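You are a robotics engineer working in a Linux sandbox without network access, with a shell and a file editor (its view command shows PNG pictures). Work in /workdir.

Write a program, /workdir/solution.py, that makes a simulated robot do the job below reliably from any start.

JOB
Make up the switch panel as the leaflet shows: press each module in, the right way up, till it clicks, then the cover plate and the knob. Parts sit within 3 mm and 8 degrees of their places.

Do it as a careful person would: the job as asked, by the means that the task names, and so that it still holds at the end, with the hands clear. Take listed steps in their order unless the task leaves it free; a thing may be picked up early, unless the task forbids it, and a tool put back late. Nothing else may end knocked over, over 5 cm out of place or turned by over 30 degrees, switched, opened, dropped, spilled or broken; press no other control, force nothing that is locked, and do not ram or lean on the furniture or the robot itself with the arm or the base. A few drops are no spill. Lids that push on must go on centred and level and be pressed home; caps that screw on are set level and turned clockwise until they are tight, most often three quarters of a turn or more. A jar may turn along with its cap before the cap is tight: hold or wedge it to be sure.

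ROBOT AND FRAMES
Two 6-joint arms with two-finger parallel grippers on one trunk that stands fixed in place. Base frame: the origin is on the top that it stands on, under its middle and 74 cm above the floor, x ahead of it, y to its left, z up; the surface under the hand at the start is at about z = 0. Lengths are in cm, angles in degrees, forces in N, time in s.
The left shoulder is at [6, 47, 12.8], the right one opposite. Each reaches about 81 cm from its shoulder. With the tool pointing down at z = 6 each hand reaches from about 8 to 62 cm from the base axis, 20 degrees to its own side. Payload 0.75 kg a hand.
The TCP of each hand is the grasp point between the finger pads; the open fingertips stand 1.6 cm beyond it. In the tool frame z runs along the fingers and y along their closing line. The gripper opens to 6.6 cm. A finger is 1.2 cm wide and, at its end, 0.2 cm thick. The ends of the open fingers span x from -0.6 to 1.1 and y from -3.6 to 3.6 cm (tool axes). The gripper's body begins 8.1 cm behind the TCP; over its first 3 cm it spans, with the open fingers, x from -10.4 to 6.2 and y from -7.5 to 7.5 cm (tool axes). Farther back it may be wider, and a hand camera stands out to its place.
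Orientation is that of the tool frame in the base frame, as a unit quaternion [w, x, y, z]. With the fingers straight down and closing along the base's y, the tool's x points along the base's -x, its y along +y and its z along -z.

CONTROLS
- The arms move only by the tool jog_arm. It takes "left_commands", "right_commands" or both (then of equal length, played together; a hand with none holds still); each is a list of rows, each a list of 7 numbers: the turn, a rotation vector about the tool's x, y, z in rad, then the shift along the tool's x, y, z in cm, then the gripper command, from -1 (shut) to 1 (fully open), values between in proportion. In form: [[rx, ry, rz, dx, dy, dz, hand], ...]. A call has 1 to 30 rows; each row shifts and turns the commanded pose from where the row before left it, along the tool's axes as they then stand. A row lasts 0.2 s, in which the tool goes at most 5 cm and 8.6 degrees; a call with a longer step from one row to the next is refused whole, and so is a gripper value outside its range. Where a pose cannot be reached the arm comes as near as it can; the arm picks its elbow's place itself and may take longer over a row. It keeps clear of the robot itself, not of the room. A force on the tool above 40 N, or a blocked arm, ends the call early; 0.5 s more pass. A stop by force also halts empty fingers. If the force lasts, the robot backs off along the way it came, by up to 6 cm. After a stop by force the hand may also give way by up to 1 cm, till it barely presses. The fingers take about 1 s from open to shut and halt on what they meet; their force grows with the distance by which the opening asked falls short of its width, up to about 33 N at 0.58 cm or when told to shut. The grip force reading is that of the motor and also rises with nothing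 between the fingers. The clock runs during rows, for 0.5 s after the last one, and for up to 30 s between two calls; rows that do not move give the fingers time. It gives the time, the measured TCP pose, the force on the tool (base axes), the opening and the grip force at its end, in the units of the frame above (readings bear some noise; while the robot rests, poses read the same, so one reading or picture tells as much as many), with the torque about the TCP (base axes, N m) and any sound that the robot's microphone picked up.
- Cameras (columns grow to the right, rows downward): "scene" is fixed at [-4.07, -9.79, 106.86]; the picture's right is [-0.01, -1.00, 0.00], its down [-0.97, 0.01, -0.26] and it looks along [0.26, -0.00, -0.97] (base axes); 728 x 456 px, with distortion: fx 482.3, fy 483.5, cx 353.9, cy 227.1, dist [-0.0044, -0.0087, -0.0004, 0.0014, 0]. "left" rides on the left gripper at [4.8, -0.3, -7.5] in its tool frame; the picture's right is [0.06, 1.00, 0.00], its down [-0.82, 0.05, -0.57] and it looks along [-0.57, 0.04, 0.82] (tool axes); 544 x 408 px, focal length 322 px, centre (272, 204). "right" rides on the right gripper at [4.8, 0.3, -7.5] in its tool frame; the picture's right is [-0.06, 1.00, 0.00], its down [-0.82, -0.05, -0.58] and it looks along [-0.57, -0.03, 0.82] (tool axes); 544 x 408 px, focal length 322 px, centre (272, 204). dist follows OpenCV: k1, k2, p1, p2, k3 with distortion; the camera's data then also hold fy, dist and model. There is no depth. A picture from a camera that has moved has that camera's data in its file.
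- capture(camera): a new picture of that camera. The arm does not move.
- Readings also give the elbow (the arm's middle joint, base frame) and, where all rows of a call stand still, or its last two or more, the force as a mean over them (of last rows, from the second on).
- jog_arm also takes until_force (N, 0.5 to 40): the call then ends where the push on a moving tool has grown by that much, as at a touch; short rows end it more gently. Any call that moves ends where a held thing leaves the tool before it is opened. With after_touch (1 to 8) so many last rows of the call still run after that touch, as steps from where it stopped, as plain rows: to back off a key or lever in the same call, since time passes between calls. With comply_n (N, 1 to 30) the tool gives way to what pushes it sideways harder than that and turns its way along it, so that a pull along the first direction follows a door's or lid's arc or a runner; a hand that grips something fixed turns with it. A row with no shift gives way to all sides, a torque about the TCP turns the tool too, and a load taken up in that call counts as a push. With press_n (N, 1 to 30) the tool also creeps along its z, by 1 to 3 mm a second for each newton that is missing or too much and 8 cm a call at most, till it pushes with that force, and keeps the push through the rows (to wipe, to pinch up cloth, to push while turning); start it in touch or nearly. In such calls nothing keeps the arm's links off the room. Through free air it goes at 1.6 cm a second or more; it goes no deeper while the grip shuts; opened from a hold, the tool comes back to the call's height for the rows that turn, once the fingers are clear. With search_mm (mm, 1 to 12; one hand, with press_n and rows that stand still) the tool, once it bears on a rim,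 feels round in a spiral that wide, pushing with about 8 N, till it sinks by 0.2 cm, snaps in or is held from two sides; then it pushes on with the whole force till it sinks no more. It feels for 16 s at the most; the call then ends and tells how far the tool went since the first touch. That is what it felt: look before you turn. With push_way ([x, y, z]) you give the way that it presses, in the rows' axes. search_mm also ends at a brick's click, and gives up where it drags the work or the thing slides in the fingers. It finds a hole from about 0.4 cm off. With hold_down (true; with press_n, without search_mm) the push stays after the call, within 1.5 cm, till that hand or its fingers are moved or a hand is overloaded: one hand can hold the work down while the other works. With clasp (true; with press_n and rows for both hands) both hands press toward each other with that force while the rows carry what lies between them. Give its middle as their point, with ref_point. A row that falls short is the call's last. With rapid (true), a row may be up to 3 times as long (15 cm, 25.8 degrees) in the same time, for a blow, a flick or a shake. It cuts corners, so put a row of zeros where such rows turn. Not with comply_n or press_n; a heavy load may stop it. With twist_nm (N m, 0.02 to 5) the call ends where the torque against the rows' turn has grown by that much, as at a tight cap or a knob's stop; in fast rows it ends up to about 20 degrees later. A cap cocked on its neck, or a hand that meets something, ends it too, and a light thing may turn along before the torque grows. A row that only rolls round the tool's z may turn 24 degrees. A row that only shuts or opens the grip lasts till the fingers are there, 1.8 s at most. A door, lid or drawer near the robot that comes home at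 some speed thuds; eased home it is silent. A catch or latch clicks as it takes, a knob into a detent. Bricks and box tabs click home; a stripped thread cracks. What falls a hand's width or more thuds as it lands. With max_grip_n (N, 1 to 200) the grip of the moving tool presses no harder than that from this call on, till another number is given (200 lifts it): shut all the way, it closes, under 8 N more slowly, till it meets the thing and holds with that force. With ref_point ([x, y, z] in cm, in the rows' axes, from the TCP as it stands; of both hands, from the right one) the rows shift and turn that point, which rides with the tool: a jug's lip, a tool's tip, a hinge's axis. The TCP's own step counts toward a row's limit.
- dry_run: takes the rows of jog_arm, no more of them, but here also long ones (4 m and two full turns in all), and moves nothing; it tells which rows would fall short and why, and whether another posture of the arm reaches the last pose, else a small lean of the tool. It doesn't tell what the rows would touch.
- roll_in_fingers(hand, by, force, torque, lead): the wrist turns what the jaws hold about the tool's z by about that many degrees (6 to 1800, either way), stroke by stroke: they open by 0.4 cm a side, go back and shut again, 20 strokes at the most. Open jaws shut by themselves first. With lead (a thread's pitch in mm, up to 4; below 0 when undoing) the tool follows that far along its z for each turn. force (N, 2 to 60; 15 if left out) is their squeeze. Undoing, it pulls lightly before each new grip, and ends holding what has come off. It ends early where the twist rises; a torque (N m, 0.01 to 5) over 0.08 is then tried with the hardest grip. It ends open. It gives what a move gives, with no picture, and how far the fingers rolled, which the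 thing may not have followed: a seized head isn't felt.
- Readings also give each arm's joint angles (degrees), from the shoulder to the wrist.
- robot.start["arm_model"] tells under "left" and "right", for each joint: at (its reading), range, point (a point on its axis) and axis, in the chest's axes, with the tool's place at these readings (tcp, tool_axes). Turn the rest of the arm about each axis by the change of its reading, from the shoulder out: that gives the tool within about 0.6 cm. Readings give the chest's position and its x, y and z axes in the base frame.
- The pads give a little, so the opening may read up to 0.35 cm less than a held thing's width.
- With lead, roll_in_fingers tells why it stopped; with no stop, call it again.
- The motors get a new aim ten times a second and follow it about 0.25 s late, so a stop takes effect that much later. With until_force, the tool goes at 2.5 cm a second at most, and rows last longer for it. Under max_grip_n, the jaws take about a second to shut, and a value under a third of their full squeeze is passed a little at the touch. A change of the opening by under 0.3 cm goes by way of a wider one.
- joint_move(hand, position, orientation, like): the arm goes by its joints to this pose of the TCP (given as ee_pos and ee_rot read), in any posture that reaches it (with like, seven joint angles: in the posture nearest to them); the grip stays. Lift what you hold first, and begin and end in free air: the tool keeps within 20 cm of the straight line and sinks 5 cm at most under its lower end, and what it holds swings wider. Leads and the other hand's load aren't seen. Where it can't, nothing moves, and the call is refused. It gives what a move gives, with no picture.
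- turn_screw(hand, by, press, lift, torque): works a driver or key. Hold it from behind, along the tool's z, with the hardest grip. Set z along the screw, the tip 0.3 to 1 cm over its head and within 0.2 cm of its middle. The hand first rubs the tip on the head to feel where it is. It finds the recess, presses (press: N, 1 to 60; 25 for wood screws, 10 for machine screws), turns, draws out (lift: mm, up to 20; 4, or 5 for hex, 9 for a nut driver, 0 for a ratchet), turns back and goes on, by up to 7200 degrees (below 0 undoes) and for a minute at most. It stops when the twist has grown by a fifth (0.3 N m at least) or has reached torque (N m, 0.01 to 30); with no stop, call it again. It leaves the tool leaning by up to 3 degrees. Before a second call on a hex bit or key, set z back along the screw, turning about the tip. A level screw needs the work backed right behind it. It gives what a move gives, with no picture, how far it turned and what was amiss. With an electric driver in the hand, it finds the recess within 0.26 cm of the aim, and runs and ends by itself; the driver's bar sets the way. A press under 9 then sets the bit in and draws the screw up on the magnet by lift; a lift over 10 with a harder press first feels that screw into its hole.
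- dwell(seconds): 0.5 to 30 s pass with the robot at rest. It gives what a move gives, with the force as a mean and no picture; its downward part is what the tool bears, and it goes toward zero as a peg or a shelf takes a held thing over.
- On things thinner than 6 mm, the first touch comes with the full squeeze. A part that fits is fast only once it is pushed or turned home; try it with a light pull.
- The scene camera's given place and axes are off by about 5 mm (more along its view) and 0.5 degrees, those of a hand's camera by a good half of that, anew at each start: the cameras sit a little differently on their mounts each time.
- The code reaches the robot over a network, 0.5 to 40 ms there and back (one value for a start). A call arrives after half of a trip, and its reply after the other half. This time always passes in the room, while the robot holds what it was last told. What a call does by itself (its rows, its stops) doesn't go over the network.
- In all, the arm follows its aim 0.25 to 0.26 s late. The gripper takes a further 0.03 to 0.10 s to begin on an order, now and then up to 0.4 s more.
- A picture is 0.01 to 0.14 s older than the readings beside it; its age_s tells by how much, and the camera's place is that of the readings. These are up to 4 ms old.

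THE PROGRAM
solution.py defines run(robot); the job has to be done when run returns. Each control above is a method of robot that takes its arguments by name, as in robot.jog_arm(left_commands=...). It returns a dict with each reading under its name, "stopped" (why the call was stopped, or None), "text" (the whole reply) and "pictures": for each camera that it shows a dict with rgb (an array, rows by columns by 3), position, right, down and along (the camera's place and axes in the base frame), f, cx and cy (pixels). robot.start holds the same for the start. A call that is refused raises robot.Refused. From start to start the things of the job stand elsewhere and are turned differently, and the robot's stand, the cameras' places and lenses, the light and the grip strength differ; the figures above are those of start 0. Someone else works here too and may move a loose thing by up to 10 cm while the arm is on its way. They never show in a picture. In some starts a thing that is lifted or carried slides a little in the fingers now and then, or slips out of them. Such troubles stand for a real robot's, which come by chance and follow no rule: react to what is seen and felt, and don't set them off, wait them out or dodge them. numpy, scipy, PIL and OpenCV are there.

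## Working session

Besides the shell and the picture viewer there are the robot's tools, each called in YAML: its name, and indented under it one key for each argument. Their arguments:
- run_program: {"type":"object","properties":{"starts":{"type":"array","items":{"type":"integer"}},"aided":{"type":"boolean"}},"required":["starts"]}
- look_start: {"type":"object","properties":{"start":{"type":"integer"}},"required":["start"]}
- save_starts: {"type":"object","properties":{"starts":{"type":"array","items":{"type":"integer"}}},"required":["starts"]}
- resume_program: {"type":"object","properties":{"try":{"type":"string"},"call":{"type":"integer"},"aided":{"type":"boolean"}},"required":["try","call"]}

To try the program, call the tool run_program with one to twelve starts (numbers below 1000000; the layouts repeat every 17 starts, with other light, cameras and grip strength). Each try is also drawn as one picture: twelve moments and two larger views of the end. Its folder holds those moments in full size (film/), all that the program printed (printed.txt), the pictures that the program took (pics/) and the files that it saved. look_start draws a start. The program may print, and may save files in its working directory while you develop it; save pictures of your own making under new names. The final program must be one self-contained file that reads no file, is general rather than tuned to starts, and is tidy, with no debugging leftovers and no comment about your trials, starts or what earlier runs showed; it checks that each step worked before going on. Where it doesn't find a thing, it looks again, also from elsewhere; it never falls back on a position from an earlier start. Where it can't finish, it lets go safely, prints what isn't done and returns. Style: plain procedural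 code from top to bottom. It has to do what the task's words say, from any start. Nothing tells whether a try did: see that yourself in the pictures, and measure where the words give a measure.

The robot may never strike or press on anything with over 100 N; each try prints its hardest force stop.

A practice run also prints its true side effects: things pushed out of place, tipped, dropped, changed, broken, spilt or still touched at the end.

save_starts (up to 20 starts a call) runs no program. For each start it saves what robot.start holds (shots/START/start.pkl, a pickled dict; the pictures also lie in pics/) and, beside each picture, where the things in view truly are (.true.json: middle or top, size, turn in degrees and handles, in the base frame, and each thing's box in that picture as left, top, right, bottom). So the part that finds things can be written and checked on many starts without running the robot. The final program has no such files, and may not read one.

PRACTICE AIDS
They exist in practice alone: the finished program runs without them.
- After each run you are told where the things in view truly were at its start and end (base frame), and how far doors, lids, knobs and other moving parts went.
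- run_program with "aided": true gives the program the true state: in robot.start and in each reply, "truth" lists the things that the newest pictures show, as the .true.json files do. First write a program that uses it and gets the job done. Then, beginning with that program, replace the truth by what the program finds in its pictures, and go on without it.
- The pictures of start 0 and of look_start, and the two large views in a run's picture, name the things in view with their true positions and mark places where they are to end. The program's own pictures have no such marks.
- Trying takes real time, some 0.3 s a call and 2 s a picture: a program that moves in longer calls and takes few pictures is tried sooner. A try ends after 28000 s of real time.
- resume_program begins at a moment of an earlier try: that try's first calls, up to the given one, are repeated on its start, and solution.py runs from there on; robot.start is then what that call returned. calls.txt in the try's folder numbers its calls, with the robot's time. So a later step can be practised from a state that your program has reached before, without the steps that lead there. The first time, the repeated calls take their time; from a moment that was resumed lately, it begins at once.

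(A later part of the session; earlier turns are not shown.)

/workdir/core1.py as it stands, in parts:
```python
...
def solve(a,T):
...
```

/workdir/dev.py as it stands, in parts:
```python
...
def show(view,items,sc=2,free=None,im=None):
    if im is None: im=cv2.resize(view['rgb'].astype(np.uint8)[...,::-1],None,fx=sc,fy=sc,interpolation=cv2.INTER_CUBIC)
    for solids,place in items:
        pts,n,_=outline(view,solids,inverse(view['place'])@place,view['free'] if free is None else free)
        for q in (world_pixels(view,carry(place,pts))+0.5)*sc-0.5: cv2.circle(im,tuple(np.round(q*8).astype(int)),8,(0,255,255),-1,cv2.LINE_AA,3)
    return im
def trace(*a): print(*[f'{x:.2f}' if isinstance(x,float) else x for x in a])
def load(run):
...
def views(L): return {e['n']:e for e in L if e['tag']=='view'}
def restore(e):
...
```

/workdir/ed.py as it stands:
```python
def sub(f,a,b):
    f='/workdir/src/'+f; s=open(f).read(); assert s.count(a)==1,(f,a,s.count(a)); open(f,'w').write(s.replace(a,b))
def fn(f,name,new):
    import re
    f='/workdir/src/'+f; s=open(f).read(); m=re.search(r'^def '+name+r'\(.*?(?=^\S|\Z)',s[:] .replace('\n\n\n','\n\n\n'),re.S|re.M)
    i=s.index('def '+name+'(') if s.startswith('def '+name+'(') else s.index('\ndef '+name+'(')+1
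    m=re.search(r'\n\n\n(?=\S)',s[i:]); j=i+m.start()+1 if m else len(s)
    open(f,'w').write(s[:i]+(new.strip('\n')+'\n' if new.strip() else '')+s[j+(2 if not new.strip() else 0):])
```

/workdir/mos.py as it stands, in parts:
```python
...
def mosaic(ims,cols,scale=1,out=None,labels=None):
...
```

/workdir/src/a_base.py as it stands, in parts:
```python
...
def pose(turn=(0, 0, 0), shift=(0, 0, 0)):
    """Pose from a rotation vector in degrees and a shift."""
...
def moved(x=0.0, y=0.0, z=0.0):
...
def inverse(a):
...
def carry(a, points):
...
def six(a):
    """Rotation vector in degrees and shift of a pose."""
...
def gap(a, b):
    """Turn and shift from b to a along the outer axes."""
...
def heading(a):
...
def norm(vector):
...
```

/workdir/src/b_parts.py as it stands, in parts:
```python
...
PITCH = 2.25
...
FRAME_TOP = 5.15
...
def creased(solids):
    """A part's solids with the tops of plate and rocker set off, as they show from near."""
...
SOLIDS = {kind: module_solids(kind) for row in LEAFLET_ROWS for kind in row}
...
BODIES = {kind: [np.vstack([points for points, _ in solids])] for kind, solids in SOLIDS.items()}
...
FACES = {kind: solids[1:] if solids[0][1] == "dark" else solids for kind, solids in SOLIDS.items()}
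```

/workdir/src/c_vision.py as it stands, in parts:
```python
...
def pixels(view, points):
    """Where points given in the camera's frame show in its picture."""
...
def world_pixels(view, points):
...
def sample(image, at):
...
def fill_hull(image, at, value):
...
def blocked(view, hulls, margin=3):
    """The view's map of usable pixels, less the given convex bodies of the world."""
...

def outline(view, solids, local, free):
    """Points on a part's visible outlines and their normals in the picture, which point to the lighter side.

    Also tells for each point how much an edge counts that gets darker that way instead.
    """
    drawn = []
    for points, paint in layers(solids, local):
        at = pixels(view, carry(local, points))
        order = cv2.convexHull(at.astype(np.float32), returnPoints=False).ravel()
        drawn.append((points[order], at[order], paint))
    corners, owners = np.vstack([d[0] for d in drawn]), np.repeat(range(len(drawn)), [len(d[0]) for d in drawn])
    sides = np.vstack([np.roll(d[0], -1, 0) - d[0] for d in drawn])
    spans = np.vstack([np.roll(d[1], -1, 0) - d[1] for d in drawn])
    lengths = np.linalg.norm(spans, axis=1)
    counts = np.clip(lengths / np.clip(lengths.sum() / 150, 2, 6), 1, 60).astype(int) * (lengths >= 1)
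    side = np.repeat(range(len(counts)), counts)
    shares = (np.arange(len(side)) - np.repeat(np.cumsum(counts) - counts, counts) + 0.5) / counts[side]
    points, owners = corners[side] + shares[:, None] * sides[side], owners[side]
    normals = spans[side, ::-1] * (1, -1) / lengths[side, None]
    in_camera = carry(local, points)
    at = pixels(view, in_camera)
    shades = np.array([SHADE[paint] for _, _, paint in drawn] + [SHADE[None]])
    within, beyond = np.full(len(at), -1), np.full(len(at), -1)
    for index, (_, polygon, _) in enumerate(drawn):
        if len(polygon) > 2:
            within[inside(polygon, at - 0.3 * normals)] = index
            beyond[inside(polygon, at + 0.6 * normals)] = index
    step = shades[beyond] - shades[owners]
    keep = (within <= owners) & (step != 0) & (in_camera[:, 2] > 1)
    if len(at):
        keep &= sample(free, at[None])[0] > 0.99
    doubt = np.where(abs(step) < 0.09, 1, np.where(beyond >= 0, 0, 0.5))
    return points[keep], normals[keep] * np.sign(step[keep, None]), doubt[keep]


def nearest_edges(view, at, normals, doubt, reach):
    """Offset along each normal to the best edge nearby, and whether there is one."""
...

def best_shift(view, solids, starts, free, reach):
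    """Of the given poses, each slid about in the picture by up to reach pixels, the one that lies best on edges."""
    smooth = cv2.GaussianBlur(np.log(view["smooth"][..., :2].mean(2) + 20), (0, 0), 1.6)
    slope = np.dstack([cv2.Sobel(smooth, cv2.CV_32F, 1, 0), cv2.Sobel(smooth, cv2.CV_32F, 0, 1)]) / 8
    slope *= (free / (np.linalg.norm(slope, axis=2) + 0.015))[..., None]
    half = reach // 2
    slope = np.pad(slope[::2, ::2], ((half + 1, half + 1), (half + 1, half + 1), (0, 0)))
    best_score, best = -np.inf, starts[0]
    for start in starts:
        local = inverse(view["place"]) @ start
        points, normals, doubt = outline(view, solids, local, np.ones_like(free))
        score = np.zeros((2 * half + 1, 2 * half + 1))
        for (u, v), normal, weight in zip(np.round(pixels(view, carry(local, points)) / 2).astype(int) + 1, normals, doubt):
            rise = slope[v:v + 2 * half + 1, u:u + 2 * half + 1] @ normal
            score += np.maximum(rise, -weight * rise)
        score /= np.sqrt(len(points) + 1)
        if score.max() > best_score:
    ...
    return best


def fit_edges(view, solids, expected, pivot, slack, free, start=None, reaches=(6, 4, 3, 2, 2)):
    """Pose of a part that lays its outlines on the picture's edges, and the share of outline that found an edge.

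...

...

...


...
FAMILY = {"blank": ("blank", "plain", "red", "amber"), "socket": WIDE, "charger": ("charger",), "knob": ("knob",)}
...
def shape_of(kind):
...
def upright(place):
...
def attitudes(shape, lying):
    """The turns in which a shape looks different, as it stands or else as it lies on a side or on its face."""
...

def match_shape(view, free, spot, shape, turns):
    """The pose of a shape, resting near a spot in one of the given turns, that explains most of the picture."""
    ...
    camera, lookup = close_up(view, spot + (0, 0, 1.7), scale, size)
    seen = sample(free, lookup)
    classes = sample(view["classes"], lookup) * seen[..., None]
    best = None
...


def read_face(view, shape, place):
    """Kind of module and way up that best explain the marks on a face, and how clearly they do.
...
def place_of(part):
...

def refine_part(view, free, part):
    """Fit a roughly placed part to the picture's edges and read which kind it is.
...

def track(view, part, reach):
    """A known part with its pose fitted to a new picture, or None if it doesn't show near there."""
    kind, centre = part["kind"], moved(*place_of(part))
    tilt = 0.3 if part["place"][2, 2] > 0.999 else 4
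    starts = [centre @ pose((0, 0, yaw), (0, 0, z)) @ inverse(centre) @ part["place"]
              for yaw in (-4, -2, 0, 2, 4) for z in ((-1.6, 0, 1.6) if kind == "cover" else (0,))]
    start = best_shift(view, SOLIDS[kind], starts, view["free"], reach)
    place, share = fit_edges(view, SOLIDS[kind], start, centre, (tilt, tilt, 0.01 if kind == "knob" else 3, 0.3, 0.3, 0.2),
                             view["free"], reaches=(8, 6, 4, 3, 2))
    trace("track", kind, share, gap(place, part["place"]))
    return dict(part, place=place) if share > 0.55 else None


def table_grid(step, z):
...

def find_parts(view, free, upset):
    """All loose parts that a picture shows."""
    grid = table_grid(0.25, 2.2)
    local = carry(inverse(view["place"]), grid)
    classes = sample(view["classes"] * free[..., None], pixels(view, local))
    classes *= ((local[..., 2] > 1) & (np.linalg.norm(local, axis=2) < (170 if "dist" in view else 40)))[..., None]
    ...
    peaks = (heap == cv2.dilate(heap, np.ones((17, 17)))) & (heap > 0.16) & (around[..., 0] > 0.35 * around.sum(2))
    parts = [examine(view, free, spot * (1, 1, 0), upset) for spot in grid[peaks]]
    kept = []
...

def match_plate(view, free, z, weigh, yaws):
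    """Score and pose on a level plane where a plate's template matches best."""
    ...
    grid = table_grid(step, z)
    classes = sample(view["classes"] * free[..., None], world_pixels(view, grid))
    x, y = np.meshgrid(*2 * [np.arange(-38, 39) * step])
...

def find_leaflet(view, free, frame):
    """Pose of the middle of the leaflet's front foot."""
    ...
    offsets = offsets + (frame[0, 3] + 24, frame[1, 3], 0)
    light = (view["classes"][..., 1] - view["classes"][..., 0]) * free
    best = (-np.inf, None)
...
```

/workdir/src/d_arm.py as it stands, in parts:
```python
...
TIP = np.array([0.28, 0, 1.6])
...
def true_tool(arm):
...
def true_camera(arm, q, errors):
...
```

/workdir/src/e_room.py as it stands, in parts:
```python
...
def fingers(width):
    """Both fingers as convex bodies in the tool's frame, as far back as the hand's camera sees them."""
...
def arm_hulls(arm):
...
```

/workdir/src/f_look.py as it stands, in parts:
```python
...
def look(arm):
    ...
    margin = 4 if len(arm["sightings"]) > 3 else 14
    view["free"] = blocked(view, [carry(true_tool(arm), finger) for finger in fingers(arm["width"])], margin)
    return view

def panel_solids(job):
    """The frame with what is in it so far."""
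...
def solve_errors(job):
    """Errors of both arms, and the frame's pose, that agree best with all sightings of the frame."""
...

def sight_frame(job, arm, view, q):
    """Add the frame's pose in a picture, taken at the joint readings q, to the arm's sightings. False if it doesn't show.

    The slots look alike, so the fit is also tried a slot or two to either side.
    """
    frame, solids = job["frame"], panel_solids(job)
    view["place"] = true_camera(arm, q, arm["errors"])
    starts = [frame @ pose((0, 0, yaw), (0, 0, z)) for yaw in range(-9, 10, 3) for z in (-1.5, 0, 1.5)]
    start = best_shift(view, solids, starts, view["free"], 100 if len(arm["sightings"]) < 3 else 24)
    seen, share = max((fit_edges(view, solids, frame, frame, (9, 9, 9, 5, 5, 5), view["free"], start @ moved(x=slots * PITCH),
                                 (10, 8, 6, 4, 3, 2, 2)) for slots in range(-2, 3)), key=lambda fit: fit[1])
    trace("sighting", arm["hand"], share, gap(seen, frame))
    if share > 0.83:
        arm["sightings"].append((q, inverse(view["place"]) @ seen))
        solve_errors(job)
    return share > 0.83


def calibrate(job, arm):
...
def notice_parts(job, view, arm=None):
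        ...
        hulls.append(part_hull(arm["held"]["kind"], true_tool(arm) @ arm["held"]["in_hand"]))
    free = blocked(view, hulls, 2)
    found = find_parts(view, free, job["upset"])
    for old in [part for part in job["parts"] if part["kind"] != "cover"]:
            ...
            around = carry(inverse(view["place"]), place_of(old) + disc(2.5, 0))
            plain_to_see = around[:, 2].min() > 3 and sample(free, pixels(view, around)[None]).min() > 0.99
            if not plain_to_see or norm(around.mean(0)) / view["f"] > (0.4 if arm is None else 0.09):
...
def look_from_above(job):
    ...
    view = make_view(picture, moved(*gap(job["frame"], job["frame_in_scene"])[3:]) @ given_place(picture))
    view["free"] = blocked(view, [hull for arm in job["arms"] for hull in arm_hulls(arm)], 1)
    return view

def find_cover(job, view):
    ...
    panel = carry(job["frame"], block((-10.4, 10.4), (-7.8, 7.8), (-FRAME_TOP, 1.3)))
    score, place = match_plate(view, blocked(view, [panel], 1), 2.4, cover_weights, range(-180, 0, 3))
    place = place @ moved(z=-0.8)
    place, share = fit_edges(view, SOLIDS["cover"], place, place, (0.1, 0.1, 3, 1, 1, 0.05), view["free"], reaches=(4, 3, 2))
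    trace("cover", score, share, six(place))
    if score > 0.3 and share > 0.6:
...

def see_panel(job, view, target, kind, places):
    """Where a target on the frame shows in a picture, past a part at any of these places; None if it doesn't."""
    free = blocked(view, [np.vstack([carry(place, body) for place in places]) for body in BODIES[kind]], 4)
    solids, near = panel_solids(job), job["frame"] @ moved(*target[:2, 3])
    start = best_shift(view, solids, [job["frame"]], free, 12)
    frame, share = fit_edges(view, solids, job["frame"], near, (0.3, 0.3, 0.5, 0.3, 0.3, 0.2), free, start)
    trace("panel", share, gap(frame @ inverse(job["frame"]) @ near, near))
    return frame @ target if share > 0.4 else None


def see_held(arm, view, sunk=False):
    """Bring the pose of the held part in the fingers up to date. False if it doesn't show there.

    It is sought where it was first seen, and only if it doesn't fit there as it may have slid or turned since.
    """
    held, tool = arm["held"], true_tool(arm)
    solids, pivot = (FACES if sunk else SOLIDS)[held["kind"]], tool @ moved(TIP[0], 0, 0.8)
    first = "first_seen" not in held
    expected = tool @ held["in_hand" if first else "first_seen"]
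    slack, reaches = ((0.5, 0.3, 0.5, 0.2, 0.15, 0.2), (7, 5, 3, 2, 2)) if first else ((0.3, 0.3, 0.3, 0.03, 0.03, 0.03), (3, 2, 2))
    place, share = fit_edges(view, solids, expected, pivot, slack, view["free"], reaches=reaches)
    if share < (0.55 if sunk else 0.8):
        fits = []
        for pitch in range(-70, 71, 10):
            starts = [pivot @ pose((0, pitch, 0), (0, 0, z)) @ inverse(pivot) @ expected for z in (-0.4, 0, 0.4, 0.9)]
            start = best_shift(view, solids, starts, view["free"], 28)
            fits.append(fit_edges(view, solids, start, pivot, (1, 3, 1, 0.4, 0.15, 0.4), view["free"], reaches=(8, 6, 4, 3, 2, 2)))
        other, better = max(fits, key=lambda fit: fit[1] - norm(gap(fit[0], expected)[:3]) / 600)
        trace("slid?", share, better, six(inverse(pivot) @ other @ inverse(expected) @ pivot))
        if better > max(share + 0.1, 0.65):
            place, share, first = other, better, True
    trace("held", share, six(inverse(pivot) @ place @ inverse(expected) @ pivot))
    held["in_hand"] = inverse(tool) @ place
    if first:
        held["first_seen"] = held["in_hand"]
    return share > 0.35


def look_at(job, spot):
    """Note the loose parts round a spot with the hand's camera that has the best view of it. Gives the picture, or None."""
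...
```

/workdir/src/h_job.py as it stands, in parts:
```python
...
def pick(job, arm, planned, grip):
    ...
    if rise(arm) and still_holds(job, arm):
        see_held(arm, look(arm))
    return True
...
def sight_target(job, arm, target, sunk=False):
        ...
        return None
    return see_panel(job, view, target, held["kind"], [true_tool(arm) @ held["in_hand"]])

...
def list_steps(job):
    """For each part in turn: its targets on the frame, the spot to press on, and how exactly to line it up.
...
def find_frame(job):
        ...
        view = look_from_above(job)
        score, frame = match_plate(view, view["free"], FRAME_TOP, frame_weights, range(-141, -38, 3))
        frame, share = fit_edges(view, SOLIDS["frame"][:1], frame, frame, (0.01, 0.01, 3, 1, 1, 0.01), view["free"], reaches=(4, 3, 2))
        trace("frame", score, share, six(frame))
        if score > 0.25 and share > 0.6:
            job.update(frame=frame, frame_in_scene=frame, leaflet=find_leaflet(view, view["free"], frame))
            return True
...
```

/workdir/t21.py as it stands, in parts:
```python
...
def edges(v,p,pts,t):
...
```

```bash
cd /workdir && python3 - <<'E'
from ed import *
fn('c_vision.py','fit_edges','''
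def fit_edges(view, solids, expected, pivot, slack, start=None, reaches=(8, 6, 4, 3, 2)):
    """Pose of a part that lays its outlines on the picture's edges.

    The part may turn and shift from its expected pose by about slack, along the axes of the pose pivot.
    Also tells the share of outline that found an edge, and its support, which grows with the outline's length too.
    """
    to_camera, on_pivot = inverse(view["place"]) @ pivot, inverse(pivot) @ expected
    values = np.zeros(6) if start is None else six(inverse(pivot) @ start @ inverse(on_pivot))
    prior = np.diag(1 / np.asarray(slack, float) ** 2)

    def local(v):
        return to_camera @ pose(v[:3], v[3:]) @ on_pivot

    for reach in reaches:
        points, normals, doubt, spacing = outline(view, solids, local(values))
        if len(points) < 12:
            return {"place": expected, "share": 0.0, "support": 0.0}
        at = pixels(view, carry(local(values), points))
        offsets, found = nearest_edges(view, at, normals, doubt, reach)
        targets = at + offsets[:, None] * normals
        slopes = np.stack([((pixels(view, carry(local(values + step), points)) - at) * normals).sum(1) * 1e3
                           for step in np.eye(6) * 1e-3], 1)
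        for _ in range(4):
            miss = ((targets - pixels(view, carry(local(values), points))) * normals).sum(1)
            weights = found / (1 + (miss / (0.25 * reach)) ** 2) / (0.5 * reach) ** 2
            values = values + np.linalg.solve(slopes.T @ (slopes * weights[:, None]) + prior,
                                              slopes.T @ (weights * miss) - prior @ values)
    share = float(np.mean(found & (abs(miss) < 1.2)))
    length = len(points) * spacing * norm(local(values)[:3, 3]) / view["f"]
    return {"place": view["place"] @ local(values), "share": share, "support": length * (share - 0.35)}


def best_of(fits, measure="support"):
    return max(fits, key=lambda fit: fit[measure])
''')
sub('c_vision.py','def outline(view, solids, local, free):','def outline(view, solids, local):')
sub('c_vision.py','''    Also tells for each point how much an edge counts that gets darker that way instead.
''','''    Also tells for each point how much an edge counts that gets darker that way instead, and the points' spacing.
''')
sub('c_vision.py','''    counts = np.clip(lengths / np.clip(lengths.sum() / 150, 2, 6), 1, 60).astype(int) * (lengths >= 1)''','''    spacing = np.clip(lengths.sum() / 150, 2, 6)
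    counts = np.clip(lengths / spacing, 1, 60).astype(int) * (lengths >= 1)''')
sub('c_vision.py','keep &= sample(free, at[None])[0] > 0.99','keep &= sample(view["free"], at[None])[0] > 0.99')
sub('c_vision.py','np.sign(step[keep, None]), doubt[keep]','np.sign(step[keep, None]), doubt[keep], spacing')
sub('c_vision.py','def best_shift(view, solids, starts, free, reach):','def best_shift(view, solids, starts, reach):')
sub('c_vision.py','slope *= (free / (','slope *= (view["free"] / (')
sub('c_vision.py','points, normals, doubt = outline(view, solids, local, np.ones_like(free))','points, normals, doubt, _ = outline(unmasked(view), solids, local)')
fn('c_vision.py','blocked','''
def masked(view, hulls, margin):
    """The view with the given convex bodies of the world struck off its map of usable pixels."""
    free = np.ones_like(view["free"])
    for points in hulls:
        local = carry(inverse(view["place"]), points)
        ahead, behind = local[local[:, 2] > 2, None], local[None, local[:, 2] <= 2]
        cuts = ahead + (behind - ahead) * (ahead[..., 2:] - 2) / (ahead[..., 2:] - behind[..., 2:])
        if len(ahead):
            fill_hull(free, pixels(view, np.vstack([ahead[:, 0], cuts.reshape(-1, 3)])), 0)
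    return dict(view, free=cv2.erode(free, np.ones((2 * margin + 1, 2 * margin + 1))) * view["free"])


def unmasked(view):
    return dict(view, free=np.ones_like(view["free"]))
''')
# the finder works on "table" (fixtures masked) and reads faces in "view"
sub('c_vision.py','def match_shape(view, free, spot, shape, turns):','def match_shape(view, spot, shape, turns):')
sub('c_vision.py','seen = sample(free, lookup)\n    classes','seen = sample(view["free"], lookup)\n    classes')
fn('c_vision.py','refine_part','''
def refine_part(view, table, part):
    """Fit a roughly placed part to the picture's edges and read which kind it is.

    Its blur tells how little the picture is to be trusted: the size of a pixel there, or more if the face isn't clear.
    """
    pixel = norm(place_of(part) - view["place"][:3, 3]) / view["f"]
    reaches = [max(2, reach * min(1, 0.045 / pixel)) for reach in (8, 5, 3, 2)]
    tilt, clear = 0.4 if upright(part["place"]) else 6, 1.0
    for again in (False, True):
        if again and part["kind"] != "knob":
            part["kind"], part["place"], clear = read_face(view, shape_of(part["kind"]), part["place"])
        part.update(fit_edges(table, SOLIDS[part["kind"]], part["place"], moved(*place_of(part)),
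                              (tilt, tilt, 10, 0.5, 0.5, 0.15), reaches=reaches))
    part["blur"] = pixel * (1 if part["shown"] > 0.97 and clear > 0.05 else 3) * (1 if upright(part["place"]) else 1.5)
    part["merit"] = part["score"] * part["share"] ** 2 * (1 if upright(part["place"]) else 0.8)
    return part
''')
fn('c_vision.py','examine','''
def examine(view, table, spot, upset):
    """The part near a spot, or None. After an upset it may also lie on a side or on its face."""
    found = []
    for lying in (False, True):
        rough = [match_shape(table, spot, shape, attitudes(shape, lying)) for shape in FAMILY]
        rough = [part for part in rough if part["match"] > 0.3 and part["shown"] > (0.9 if lying else 0.45)]
        found += [refine_part(view, table, part) for part in rough if part["score"] > 0.65 * best_of(rough, "score")["score"]]
        best = best_of(found, "merit") if found else None
        if not upset or best and (best["shown"] < 0.8 or best["share"] > 0.85 and best["match"] > 0.6):
            break
    return best if best and best["share"] > 0.6 else None
''')
fn('c_vision.py','track','''
def track(view, part, reach):
    """A known part with its pose fitted to a new picture, or None if it doesn't show near there."""
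    kind, centre = part["kind"], moved(*place_of(part))
    tilt = 0.3 if part["place"][2, 2] > 0.999 else 4
    starts = [centre @ pose((0, 0, yaw), (0, 0, z)) @ inverse(centre) @ part["place"]
              for yaw in (-4, -2, 0, 2, 4) for z in ((-1.6, 0, 1.6) if kind == "cover" else (0,))]
    solids = SOLIDS[kind] if kind == "cover" else creased(SOLIDS[kind])
    fit = fit_edges(view, solids, best_shift(view, solids, starts, reach), centre,
                    (tilt, tilt, 0.01 if kind == "knob" and tilt < 1 else 3, 0.3, 0.3, 0.2))
    trace("track", kind, fit["share"], gap(fit["place"], part["place"]))
    return dict(part, **fit) if fit["share"] > 0.52 else None
''')
sub('c_vision.py','def find_parts(view, free, upset):\n    """All loose parts that a picture shows."""','def find_parts(view, table, upset):\n    """All loose parts that a picture shows; table is the same view with all but the bare table masked."""')
sub('c_vision.py','sample(view["classes"] * free[..., None], pixels(view, local))','sample(view["classes"] * table["free"][..., None], pixels(view, local))')
sub('c_vision.py','examine(view, free, spot * (1, 1, 0), upset)','examine(view, table, spot * (1, 1, 0), upset)')
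sub('c_vision.py','def match_plate(view, free, z, weigh, yaws):','def match_plate(view, z, weigh, yaws):')
sub('c_vision.py','sample(view["classes"] * free[..., None], world_pixels(view, grid))','sample(view["classes"] * view["free"][..., None], world_pixels(view, grid))')
sub('c_vision.py','def find_leaflet(view, free, frame):','def find_leaflet(view, frame):')
sub('c_vision.py','view["classes"][..., 0]) * free','view["classes"][..., 0]) * view["free"]')

sub('f_look.py','''    view["free"] = blocked(view, [carry(true_tool(arm), finger) for finger in fingers(arm["width"])], margin)
    return view''','''    return masked(view, [carry(true_tool(arm), finger) for finger in fingers(arm["width"])], margin)''')
fn('f_look.py','sight_frame','''
def sight_frame(job, arm, view, q):
    """Add the frame's pose in a picture, taken at the joint readings q, to the arm's sightings. False if it doesn't show.

    The slots look alike, so the fit is also tried a slot or two to either side.
    """
    frame, solids = job["frame"], panel_solids(job)
    view["place"] = true_camera(arm, q, arm["errors"])
    starts = [frame @ pose((0, 0, yaw), (0, 0, z)) for yaw in range(-9, 10, 3) for z in (-1.5, 0, 1.5)]
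    start = best_shift(view, solids, starts, 100 if len(arm["sightings"]) < 3 else 24)
    fit = best_of([fit_edges(view, solids, frame, frame, (9, 9, 9, 5, 5, 5), start @ moved(x=slots * PITCH),
                             (10, 8, 6, 4, 3, 2, 2)) for slots in range(-2, 3)], "share")
    trace("sighting", arm["hand"], fit["share"], gap(fit["place"], frame))
    if fit["share"] > 0.83:
        arm["sightings"].append((q, inverse(view["place"]) @ fit["place"]))
        solve_errors(job)
    return fit["share"] > 0.83
''')
sub('f_look.py','''    free = blocked(view, hulls, 2)
    found = find_parts(view, free, job["upset"])''','''    table = masked(view, hulls, 2)
    found = find_parts(view, table, job["upset"])''')
sub('f_look.py','sample(free, pixels(view, around)[None])','sample(table["free"], pixels(view, around)[None])')
sub('f_look.py','''    view["free"] = blocked(view, [hull for arm in job["arms"] for hull in arm_hulls(arm)], 1)
    return view''','''    return masked(view, [hull for arm in job["arms"] for hull in arm_hulls(arm)], 1)''')
sub('f_look.py','''match_plate(view, blocked(view, [panel], 1), 2.4''','''match_plate(masked(view, [panel], 1), 2.4''')
sub('f_look.py','''    place, share = fit_edges(view, SOLIDS["cover"], place, place, (0.1, 0.1, 3, 1, 1, 0.05), view["free"], reaches=(4, 3, 2))
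''','''    fit = fit_edges(view, SOLIDS["cover"], place, place, (0.1, 0.1, 3, 1, 1, 0.05), reaches=(4, 3, 2))
    place, share = fit["place"], fit["share"]
''')
fn('f_look.py','see_panel','''
def see_panel(job, view, target, kind, places):
    """Where a target on the frame shows in a picture, past a part at any of these places; None if it doesn't."""
    view = masked(view, [np.vstack([carry(place, body) for place in places]) for body in BODIES[kind]], 4)
    solids, near = panel_solids(job), job["frame"] @ moved(*target[:2, 3])
    fit = fit_edges(view, solids, job["frame"], near, (0.3, 0.3, 0.5, 0.3, 0.3, 0.2),
                    best_shift(view, solids, [job["frame"]], 12), (6, 4, 3, 2, 2))
    trace("panel", fit["share"], gap(fit["place"] @ inverse(job["frame"]) @ near, near))
    return fit["place"] @ target if fit["share"] > 0.4 else None
''')
fn('f_look.py','see_held','''
def see_held(arm, view, sunk=False):
    """Bring the pose of the held part in the fingers up to date. False if it doesn't show there.

    It is taken to be where it was first seen, unless it fits clearly better as it may have slid or turned since.
    """
    held, tool = arm["held"], true_tool(arm)
    solids, pivot = (FACES if sunk else SOLIDS)[held["kind"]], tool @ moved(TIP[0], 0, 0.8)
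    if held["kind"] != "cover":
        view, solids = unmasked(view), creased(solids)
    first = "first_seen" not in held
    expected, loose = tool @ held["in_hand" if first else "first_seen"], (1, 3, 1, 0.4, 0.15, 0.4)
    if first:
        kept = fit_edges(view, solids, expected, pivot, (0.5, 0.3, 0.5, 0.15, 0.15, 0.1), reaches=(7, 5, 3, 2, 2))
    else:
        kept = fit_edges(view, solids, expected, pivot, (0.3, 0.3, 0.3, 0.03, 0.03, 0.03), reaches=(3, 2, 2))
    slid = fit_edges(view, solids, expected, pivot, loose)
    if max(kept["share"], slid["share"]) < 0.75:
        for pitch in range(-70, 71, 10):
            starts = [pivot @ pose((0, pitch, 0), (0, 0, z)) @ inverse(pivot) @ expected for z in (-0.8, -0.4, 0, 0.4, 0.9)]
            slid = best_of([slid, fit_edges(view, solids, best_shift(view, solids, starts, 28), pivot, loose)])
        slid = best_of([slid, fit_edges(view, solids, slid["place"], pivot, loose, reaches=(4, 3, 2))])
    fit = slid if slid["share"] > 0.6 and slid["support"] > 1.15 * kept["support"] + 2 else kept
    trace("held" if fit is kept else "SLID", kept["share"], slid["share"], six(inverse(pivot) @ fit["place"] @ inverse(expected) @ pivot))
    held["in_hand"] = inverse(tool) @ fit["place"]
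    if first or fit is slid:
        held["first_seen"] = held["in_hand"]
    return fit["share"] > 0.4
''')
sub('h_job.py','''        score, frame = match_plate(view, view["free"], FRAME_TOP, frame_weights, range(-141, -38, 3))
        frame, share = fit_edges(view, SOLIDS["frame"][:1], frame, frame, (0.01, 0.01, 3, 1, 1, 0.01), view["free"], reaches=(4, 3, 2))
        trace("frame", score, share, six(frame))
        if score > 0.25 and share > 0.6:
            job.update(frame=frame, frame_in_scene=frame, leaflet=find_leaflet(view, view["free"], frame))''','''        score, frame = match_plate(view, FRAME_TOP, frame_weights, range(-141, -38, 3))
        fit = fit_edges(view, SOLIDS["frame"][:1], frame, frame, (0.01, 0.01, 3, 1, 1, 0.01), reaches=(4, 3, 2))
        trace("frame", score, fit["share"], six(fit["place"]))
        if score > 0.25 and fit["share"] > 0.6:
            job.update(frame=fit["place"], frame_in_scene=fit["place"], leaflet=find_leaflet(view, fit["place"]))''')
E
sed -i "s/pts,n,_=outline(view,solids,inverse(view\['place'\])@place,view\['free'\] if free is None else free)/pts=outline(unmasked(view),solids,inverse(view['place'])@place)[0]/" dev.py
cat > t49.py <<'E'
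# see_set candidates: how well can tilt be told?
from dev import *
NAME={'plain':'plain','red-l':'red','blank':'blank','fan r':'regulator','black':'charger','amber':'amber','socke':'socket','grey ':'knob','white':'cover'}
out=[]
for run in sys.argv[1:]:
    L=load(run); V=views(L); T=open(f'runs/{run}/trace.txt').read().split('\n'); kind=None
    for l in T:
        w=l.split()
        if len(w)>3 and w[2]=='STEP': kind=w[3]
        if len(w)>3 and w[2]=='lies':
            e=V[int(w[0])]; job=pickle.loads(e['job']); st=list_steps(job)
            c=[s for s in st if s['kind']==kind and not s.get('slot',{}).get('home')]
            arm=[a for a in pickle.loads(e['arms']) if a['hand']==e['hand']][0]; tip=carry(true_tool(arm),TIP)
            s=min(c,key=lambda s:norm((job['frame']@s['targets'][0])[:2,3]-tip[:2])); g=job['frame']@s['targets'][0]
            t=min([t for t in e['truth'] if NAME.get(t['name'][:5])==kind],key=lambda t:norm(np.array(t['centre'][:2])-g[:2,3]))
            out.append(dict(run=run,e=e,index=[i for i,x in enumerate(st) if x is s][0],truth=t))
pickle.dump(out,open('set.pkl','wb')); print(len(out))
E
python3 t49.py 019_start5 019_start6 019_start8 019_start10
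```

```text
105
```

```bash
cd /workdir && python3 - <<'E'
from ed import *
fn('h_job.py','see_set','''
def see_set(job, view, step, target):
    """The target and the pose of the part that has been set in there, as a picture shows them.

    The pose is None if the part doesn't show there, or has tipped over.
    """
    kind, goal = step["kind"], job["frame"] @ target
    seen = see_panel(job, view, target, kind, [goal, goal @ moved(z=step["entry"])])
    goal = goal if seen is None else seen
    tilts = [(0, 0, 0), (7, 0, 0), (-7, 0, 0), (0, 12, 0), (0, -12, 0), (0, 24, 0), (0, -24, 0)]
    tilts = {"cover": [(0, 0, 0), (0, 3, 0), (0, -3, 0)], "knob": tilts[:1]}.get(kind, tilts)
    slack = (2, 2, 0.01 if kind == "knob" else 2, *2 * [0.4 if kind == "cover" else 0.1], 0.5)
    solids = SOLIDS[kind] if kind in ("cover", "knob") else creased(FACES[kind])
    fit = best_of([fit_edges(view, solids, goal @ pose(tilt, (0, 0, z)), goal @ moved(z=z), slack)
                   for z in np.linspace(0, step["entry"], 5) for tilt in tilts])
    offset = six(inverse(goal) @ fit["place"])
    trace("lies", fit["share"], offset)
    return goal, fit["place"] if fit["share"] > 0.55 and abs(offset[1]) < 9 else None
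''')
E
cat > t50.py <<'E'
from dev import *
S=pickle.load(open('set.pkl','rb')); SEAT={'plain':4.73,'red':4.8,'blank':4.5,'regulator':5.07,'charger':4.5,'amber':4.7,'socket':4.5,'knob':6.87,'cover':5.57}
last=[]
def trace(*a):
    if a[0]=='lies': last[:]=a[1:]
R=[]
for s in S[int(sys.argv[1])::2]:
    v,job,arm=restore(s['e']); st=list_steps(job)[s['index']]; t=s['truth']
    tg=min(st['targets'],key=lambda x:abs((heading(job['frame']@x)-t['yaw']+180)%360-180))
    g,p=see_set(job,v,st,tg); sh,o=last; z=o[5]; zt=t['centre'][2]-SEAT[st['kind']]; tilt=norm(o[:2])
    R.append((sh,z-zt,tilt-t['tilt'],zt))
    if sh<0.7 or abs(z-zt)>0.25 or abs(tilt-t['tilt'])>3 or p is None: print(s['run'],s['e']['n'],st['kind'],'%.2f'%sh,o,'true z %.2f tilt %d'%(zt,t['tilt']),p is None)
R=np.array(R); print(np.percentile(R[:,0],[0,5,50]),R[R[:,3]<0.3,1].mean(),R[R[:,3]<0.3,1].std(),R[R[:,3]>0.3,1].mean(),R[R[:,3]>0.3,1].std())
E
time (OMP_NUM_THREADS=1 python3 t50.py 0 > o1.txt 2>&1 & OMP_NUM_THREADS=1 python3 t50.py 1 > o2.txt 2>&1; wait); cat o1.txt o2.txt
```

```text
panel 0.97 [-0.    0.05 -0.03  0.01  0.04 -0.01]
lies 0.88 [-8.1   0.46  0.16 -0.05 -0.04  1.53]
Traceback (most recent call last):
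  File "/workdir/t50.py", line 10, in <module>
    g,p=see_set(job,v,st,tg); sh,o=last; z=o[5]; zt=t['centre'][2]-SEAT[st['kind']]; tilt=norm(o[:2])
                              ^^^^
ValueError: not enough values to unpack (expected 2, got 0)
panel 0.97 [-0.02  0.14  0.05 -0.02  0.06 -0.02]
lies 0.84 [ 2.   -0.33  1.6  -0.05  0.18  0.29]
Traceback (most recent call last):
  File "/workdir/t50.py", line 10, in <module>
    g,p=see_set(job,v,st,tg); sh,o=last; z=o[5]; zt=t['centre'][2]-SEAT[st['kind']]; tilt=norm(o[:2])
                              ^^^^
ValueError: not enough values to unpack (expected 2, got 0)
real	0m0.747s
user	0m1.291s
sys	0m0.130s
```

```bash
cd /workdir && sed -i 's/^from dev import \*/exec(open("dev.py").read())/' t50.py; time (OMP_NUM_THREADS=1 python3 t50.py 0 > o1.txt 2>&1 & OMP_NUM_THREADS=1 python3 t50.py 1 > o2.txt 2>&1; wait); cat o1.txt o2.txt
```

```text
019_start5 134 plain 0.84 [-4.7   1.92  1.68  0.1  -0.1   0.92] true z -0.03 tilt 0 False
019_start5 452 socket 0.92 [-0.44  3.14 -0.44 -0.15 -0.06  0.01] true z 0.20 tilt 0 False
019_start6 329 charger 0.87 [ 3.79 -7.13  0.14  0.23 -0.01  1.66] true z 1.60 tilt 3 False
019_start6 439 socket 0.92 [-0.57  3.44  0.16 -0.15 -0.05  0.06] true z 0.20 tilt 0 False
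019_start6 593 socket 0.95 [-0.81  3.44 -0.18 -0.19 -0.02  0.04] true z 0.20 tilt 0 False
019_start8 88 plain 0.88 [-3.69 -1.1   1.07 -0.02  0.08  1.48] true z 1.57 tilt 7 False
019_start8 584 blank 0.97 [ 2.58  3.31 -0.86 -0.15  0.11  1.54] true z 1.50 tilt 1 False
019_start8 633 regulator 0.89 [-3.77  1.37  0.05 -0.09 -0.18  0.26] true z 0.13 tilt 0 False
019_start8 883 red 0.94 [-0.22 23.74 -0.05 -0.2   0.01  1.6 ] true z 1.60 tilt 24 True
019_start10 185 plain 0.83 [-2.89 -1.01  0.93  0.02 -0.09 -0.02] true z -0.03 tilt 0 False
019_start10 215 red 0.83 [-1.02  7.9   0.13 -0.06  0.05  0.8 ] true z 0.00 tilt 0 False
019_start10 276 regulator 0.95 [ 3.25 -0.35 -0.48  0.01  0.11 -0.08] true z 0.03 tilt 0 False
019_start10 343 amber 0.93 [ 0.09  6.    0.04 -0.25 -0.02  0.08] true z 0.00 tilt 0 False
[0.77 0.79 0.88] 0.021677129647698423 0.28548877984976984 -0.014531623890582228 0.049258050857090036
019_start5 70 plain 0.84 [ 2.   -0.33  1.6  -0.05  0.18  0.29] true z 0.27 tilt 6 False
019_start5 122 plain 0.82 [-4.52 -0.43 -1.6  -0.02  0.13  1.49] true z 1.57 tilt 9 False
019_start5 195 plain 0.83 [-3.76  1.3   0.62  0.09 -0.04  0.82] true z 0.17 tilt 3 False
019_start5 236 plain 0.83 [-1.13  8.69  0.25 -0.07  0.07  0.79] true z -0.03 tilt 0 False
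019_start5 460 socket 0.97 [-0.27  3.6  -0.28 -0.2  -0.04 -0.07] true z 0.00 tilt 0 False
019_start6 95 plain 0.89 [-1.18  8.11 -0.24 -0.04  0.06  0.93] true z 0.07 tilt 1 False
019_start6 149 plain 0.82 [-1.42  7.92  0.23 -0.07  0.07  0.89] true z 0.07 tilt 2 False
019_start6 195 plain 0.86 [-0.15  7.81  0.09 -0.03  0.02  0.99] true z 0.07 tilt 1 False
019_start6 339 charger 0.89 [ 3.1   1.2   1.3  -0.05  0.14 -0.01] true z 0.00 tilt 0 False
019_start6 415 red 0.89 [-2.93 -0.83  0.82  0.01 -0.11 -0.01] true z 0.00 tilt 0 False
019_start6 447 socket 0.96 [-0.66  3.16  0.14 -0.15 -0.04 -0.07] true z 0.00 tilt 0 False
019_start6 601 socket 0.97 [-0.57  3.16 -0.23 -0.17 -0.03 -0.09] true z 0.00 tilt 0 False
019_start8 905 red 0.53 [ -0.17 -11.72   0.01   0.07   0.01   1.7 ] true z 1.30 tilt 74 True
019_start10 101 plain 0.90 [-0.73 -7.41 -0.21  0.16  0.04  0.69] true z 0.07 tilt 1 False
019_start10 171 plain 0.88 [-1.25  8.5   0.13 -0.08  0.06  0.83] true z -0.03 tilt 0 False
[0.53 0.79 0.9 ] 0.08993091453422296 0.3158124148803858 0.0044524645389456 0.15489278660739236
real	0m20.019s
user	0m39.214s
sys	0m0.208s
```

```bash
cd /workdir && python3 - <<'E'
from ed import *
sub('h_job.py','else creased(FACES[kind])','else creased(FACES[kind])[1:]')
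E
time (OMP_NUM_THREADS=1 python3 t50.py 0 > o1.txt 2>&1 & OMP_NUM_THREADS=1 python3 t50.py 1 > o2.txt 2>&1; wait); cat o1.txt o2.txt
```

```text
019_start5 134 plain 0.87 [-1.5  10.03  0.24 -0.12  0.05  0.92] true z -0.03 tilt 0 True
019_start5 648 socket 1.00 [-0.28  3.03 -0.01 -0.19 -0.02  0.26] true z 0.20 tilt 0 False
019_start6 57 plain 0.89 [ 1.49 10.56  0.5  -0.06 -0.02  2.62] true z 1.57 tilt 5 True
019_start6 134 plain 0.78 [-3.54  3.64 -0.08  0.03  0.16  1.72] true z 1.57 tilt 9 False
019_start6 375 amber 0.80 [ 2.89 -1.26 -0.49 -0.02  0.04  2.24] true z 1.60 tilt 2 False
019_start6 405 red 0.82 [-0.27  9.42  0.31 -0.07  0.02  2.42] true z 1.60 tilt 1 True
019_start6 541 red 0.83 [-8.42 -0.11 -0.09  0.03  0.01  1.76] true z 1.50 tilt 8 False
019_start8 119 plain 0.66 [  1.19 -13.65  -0.16  -0.1   -0.05   2.53] true z 1.57 tilt 4 True
019_start8 433 red 0.76 [-3.88  0.08 -0.87 -0.01  0.1   1.59] true z 1.50 tilt 8 False
019_start8 633 regulator 0.82 [ 2.19  2.21 -0.37  0.01  0.09  0.36] true z 0.13 tilt 0 False
019_start8 883 red 0.90 [-0.05 23.5   0.01 -0.12  0.02  1.46] true z 1.60 tilt 24 True
019_start10 129 plain 0.80 [ 3.45 -0.45 -0.73  0.03  0.11  1.73] true z 1.67 tilt 0 False
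019_start10 160 plain 0.83 [-4.05 -0.12  0.7   0.04 -0.12  1.75] true z 1.57 tilt 1 False
019_start10 185 plain 0.77 [-1.17  1.74  0.62  0.02  0.05  0.74] true z -0.03 tilt 0 False
019_start10 215 red 0.85 [-1.02  9.43  0.1  -0.08  0.07  1.07] true z 0.00 tilt 0 True
019_start10 446 red 0.87 [-1.2   9.5  -0.23 -0.11  0.06  0.88] true z 0.00 tilt 0 True
[0.66 0.75 0.89] 0.1877295058890808 0.361730744211017 0.1953204248187091 0.28193549369802523
019_start5 148 plain 0.90 [-1.55 10.21  0.19 -0.1   0.07  0.94] true z -0.03 tilt 0 True
019_start5 195 plain 0.85 [-1.91 10.03 -0.49 -0.12  0.05  1.03] true z 0.17 tilt 3 True
019_start5 236 plain 0.85 [-1.22  9.79  0.12 -0.12  0.06  0.85] true z -0.03 tilt 0 True
019_start5 269 red 0.91 [-1.32  9.83 -0.17 -0.13  0.04  0.86] true z 0.00 tilt 0 True
019_start5 432 red 0.87 [-1.15 10.34 -0.31 -0.11  0.07  0.91] true z 0.00 tilt 0 True
019_start5 656 socket 1.00 [-0.14  3.04  0.08 -0.19 -0.03  0.13] true z 0.00 tilt 0 False
019_start5 769 red 0.84 [-1.92  9.5  -0.28 -0.1   0.04  0.93] true z 0.10 tilt 3 True
019_start6 67 plain 0.88 [-1.35 10.   -0.29 -0.09  0.07  1.07] true z -0.03 tilt 0 True
019_start6 95 plain 0.89 [-1.25  9.76 -0.43 -0.1   0.06  1.07] true z 0.07 tilt 1 True
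019_start6 149 plain 0.91 [-1.4   9.35  0.19 -0.13  0.07  1.  ] true z 0.07 tilt 2 True
019_start6 195 plain 0.88 [-0.13  9.38  0.21 -0.1   0.02  1.1 ] true z 0.07 tilt 1 True
019_start6 226 red 0.86 [-1.63  9.75 -0.18 -0.12  0.07  0.9 ] true z 0.00 tilt 0 True
019_start8 444 red 0.82 [-1.42  9.21  0.24 -0.09  0.06  0.94] true z 0.00 tilt 0 True
019_start8 641 regulator 0.85 [ 2.23  2.48 -0.29  0.01  0.08  0.24] true z 0.03 tilt 0 False
019_start8 676 charger 0.92 [ 0.62 -6.86  0.43  0.22  0.02  0.42] true z 0.10 tilt 1 False
019_start8 708 amber 0.91 [-3.89  1.4   1.26 -0.01 -0.15  0.25] true z 0.10 tilt 1 False
019_start8 905 red 0.51 [ -0.11 -11.92   0.22   0.03   0.03   1.83] true z 1.30 tilt 74 True
019_start10 72 plain 0.86 [-1.61 -9.41 -0.2   0.18  0.07  0.92] true z 0.07 tilt 2 True
019_start10 140 plain 0.87 [-1.32  9.7  -0.01 -0.13  0.06  0.9 ] true z -0.03 tilt 0 True
019_start10 171 plain 0.92 [-1.53  9.43  0.12 -0.13  0.05  0.88] true z -0.03 tilt 0 True
019_start10 299 charger 1.00 [-3.65  0.89  0.99 -0.01  0.09  1.57] true z 1.60 tilt 7 False
[0.51 0.79 0.91] 0.35170958042345996 0.42877604046894546 0.11971725392952132 0.1656071944897059
real	0m16.549s
user	0m32.619s
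sys	0m0.154s
```

```bash
cd /workdir && cat > t40.py <<'E'
exec(open("dev.py").read())
S=pickle.load(open('set.pkl','rb')); ims=[]
for s in S:
    if (s['run'],s['e']['n']) not in (('019_start5',236),('019_start6',226)): continue
    v,job,arm=restore(s['e']); st=list_steps(job)[s['index']]; goal=see_panel(job,v,st['targets'][0],st['kind'],[job['frame']@st['targets'][0]])
    sol=creased(FACES[st['kind']])
    for tilt,z in (((0,0,0),0),((0,12,0),0.8)):
        f=fit_edges(v,sol,goal@pose(tilt,(0,0,z)),goal@moved(z=z),(2,2,2,.1,.1,.5)); print(f['share'],f['support'],six(inverse(goal)@f['place']))
        im=show(v,[(sol,f['place'])],sc=5); u=(world_pixels(v,carry(goal,(0,0,3)))*5).astype(int); ims.append(im[u[1]-250:u[1]+250,u[0]-400:u[0]+400])
mosaic(ims,2,1,'v/a.png')
E
python3 t40.py
```

```text
panel 0.94 [-0.01  0.05 -0.01  0.02  0.04  0.  ]
0.7857142857142857 19.5253805605905 [-0.27 -0.95  0.23 -0.    0.04 -0.09]
0.7967479674796748 19.22279121936388 [-0.67  7.62  0.59 -0.15  0.01  0.28]
panel 0.94 [ 0.01 -0.04  0.   -0.04  0.01 -0.04]
0.8409090909090909 23.134887305477104 [-0.72 -0.58  0.13 -0.    0.02 -0.06]
0.7007874015748031 15.488686315351641 [-1.55  8.03  0.07 -0.12  0.03  0.49]
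```

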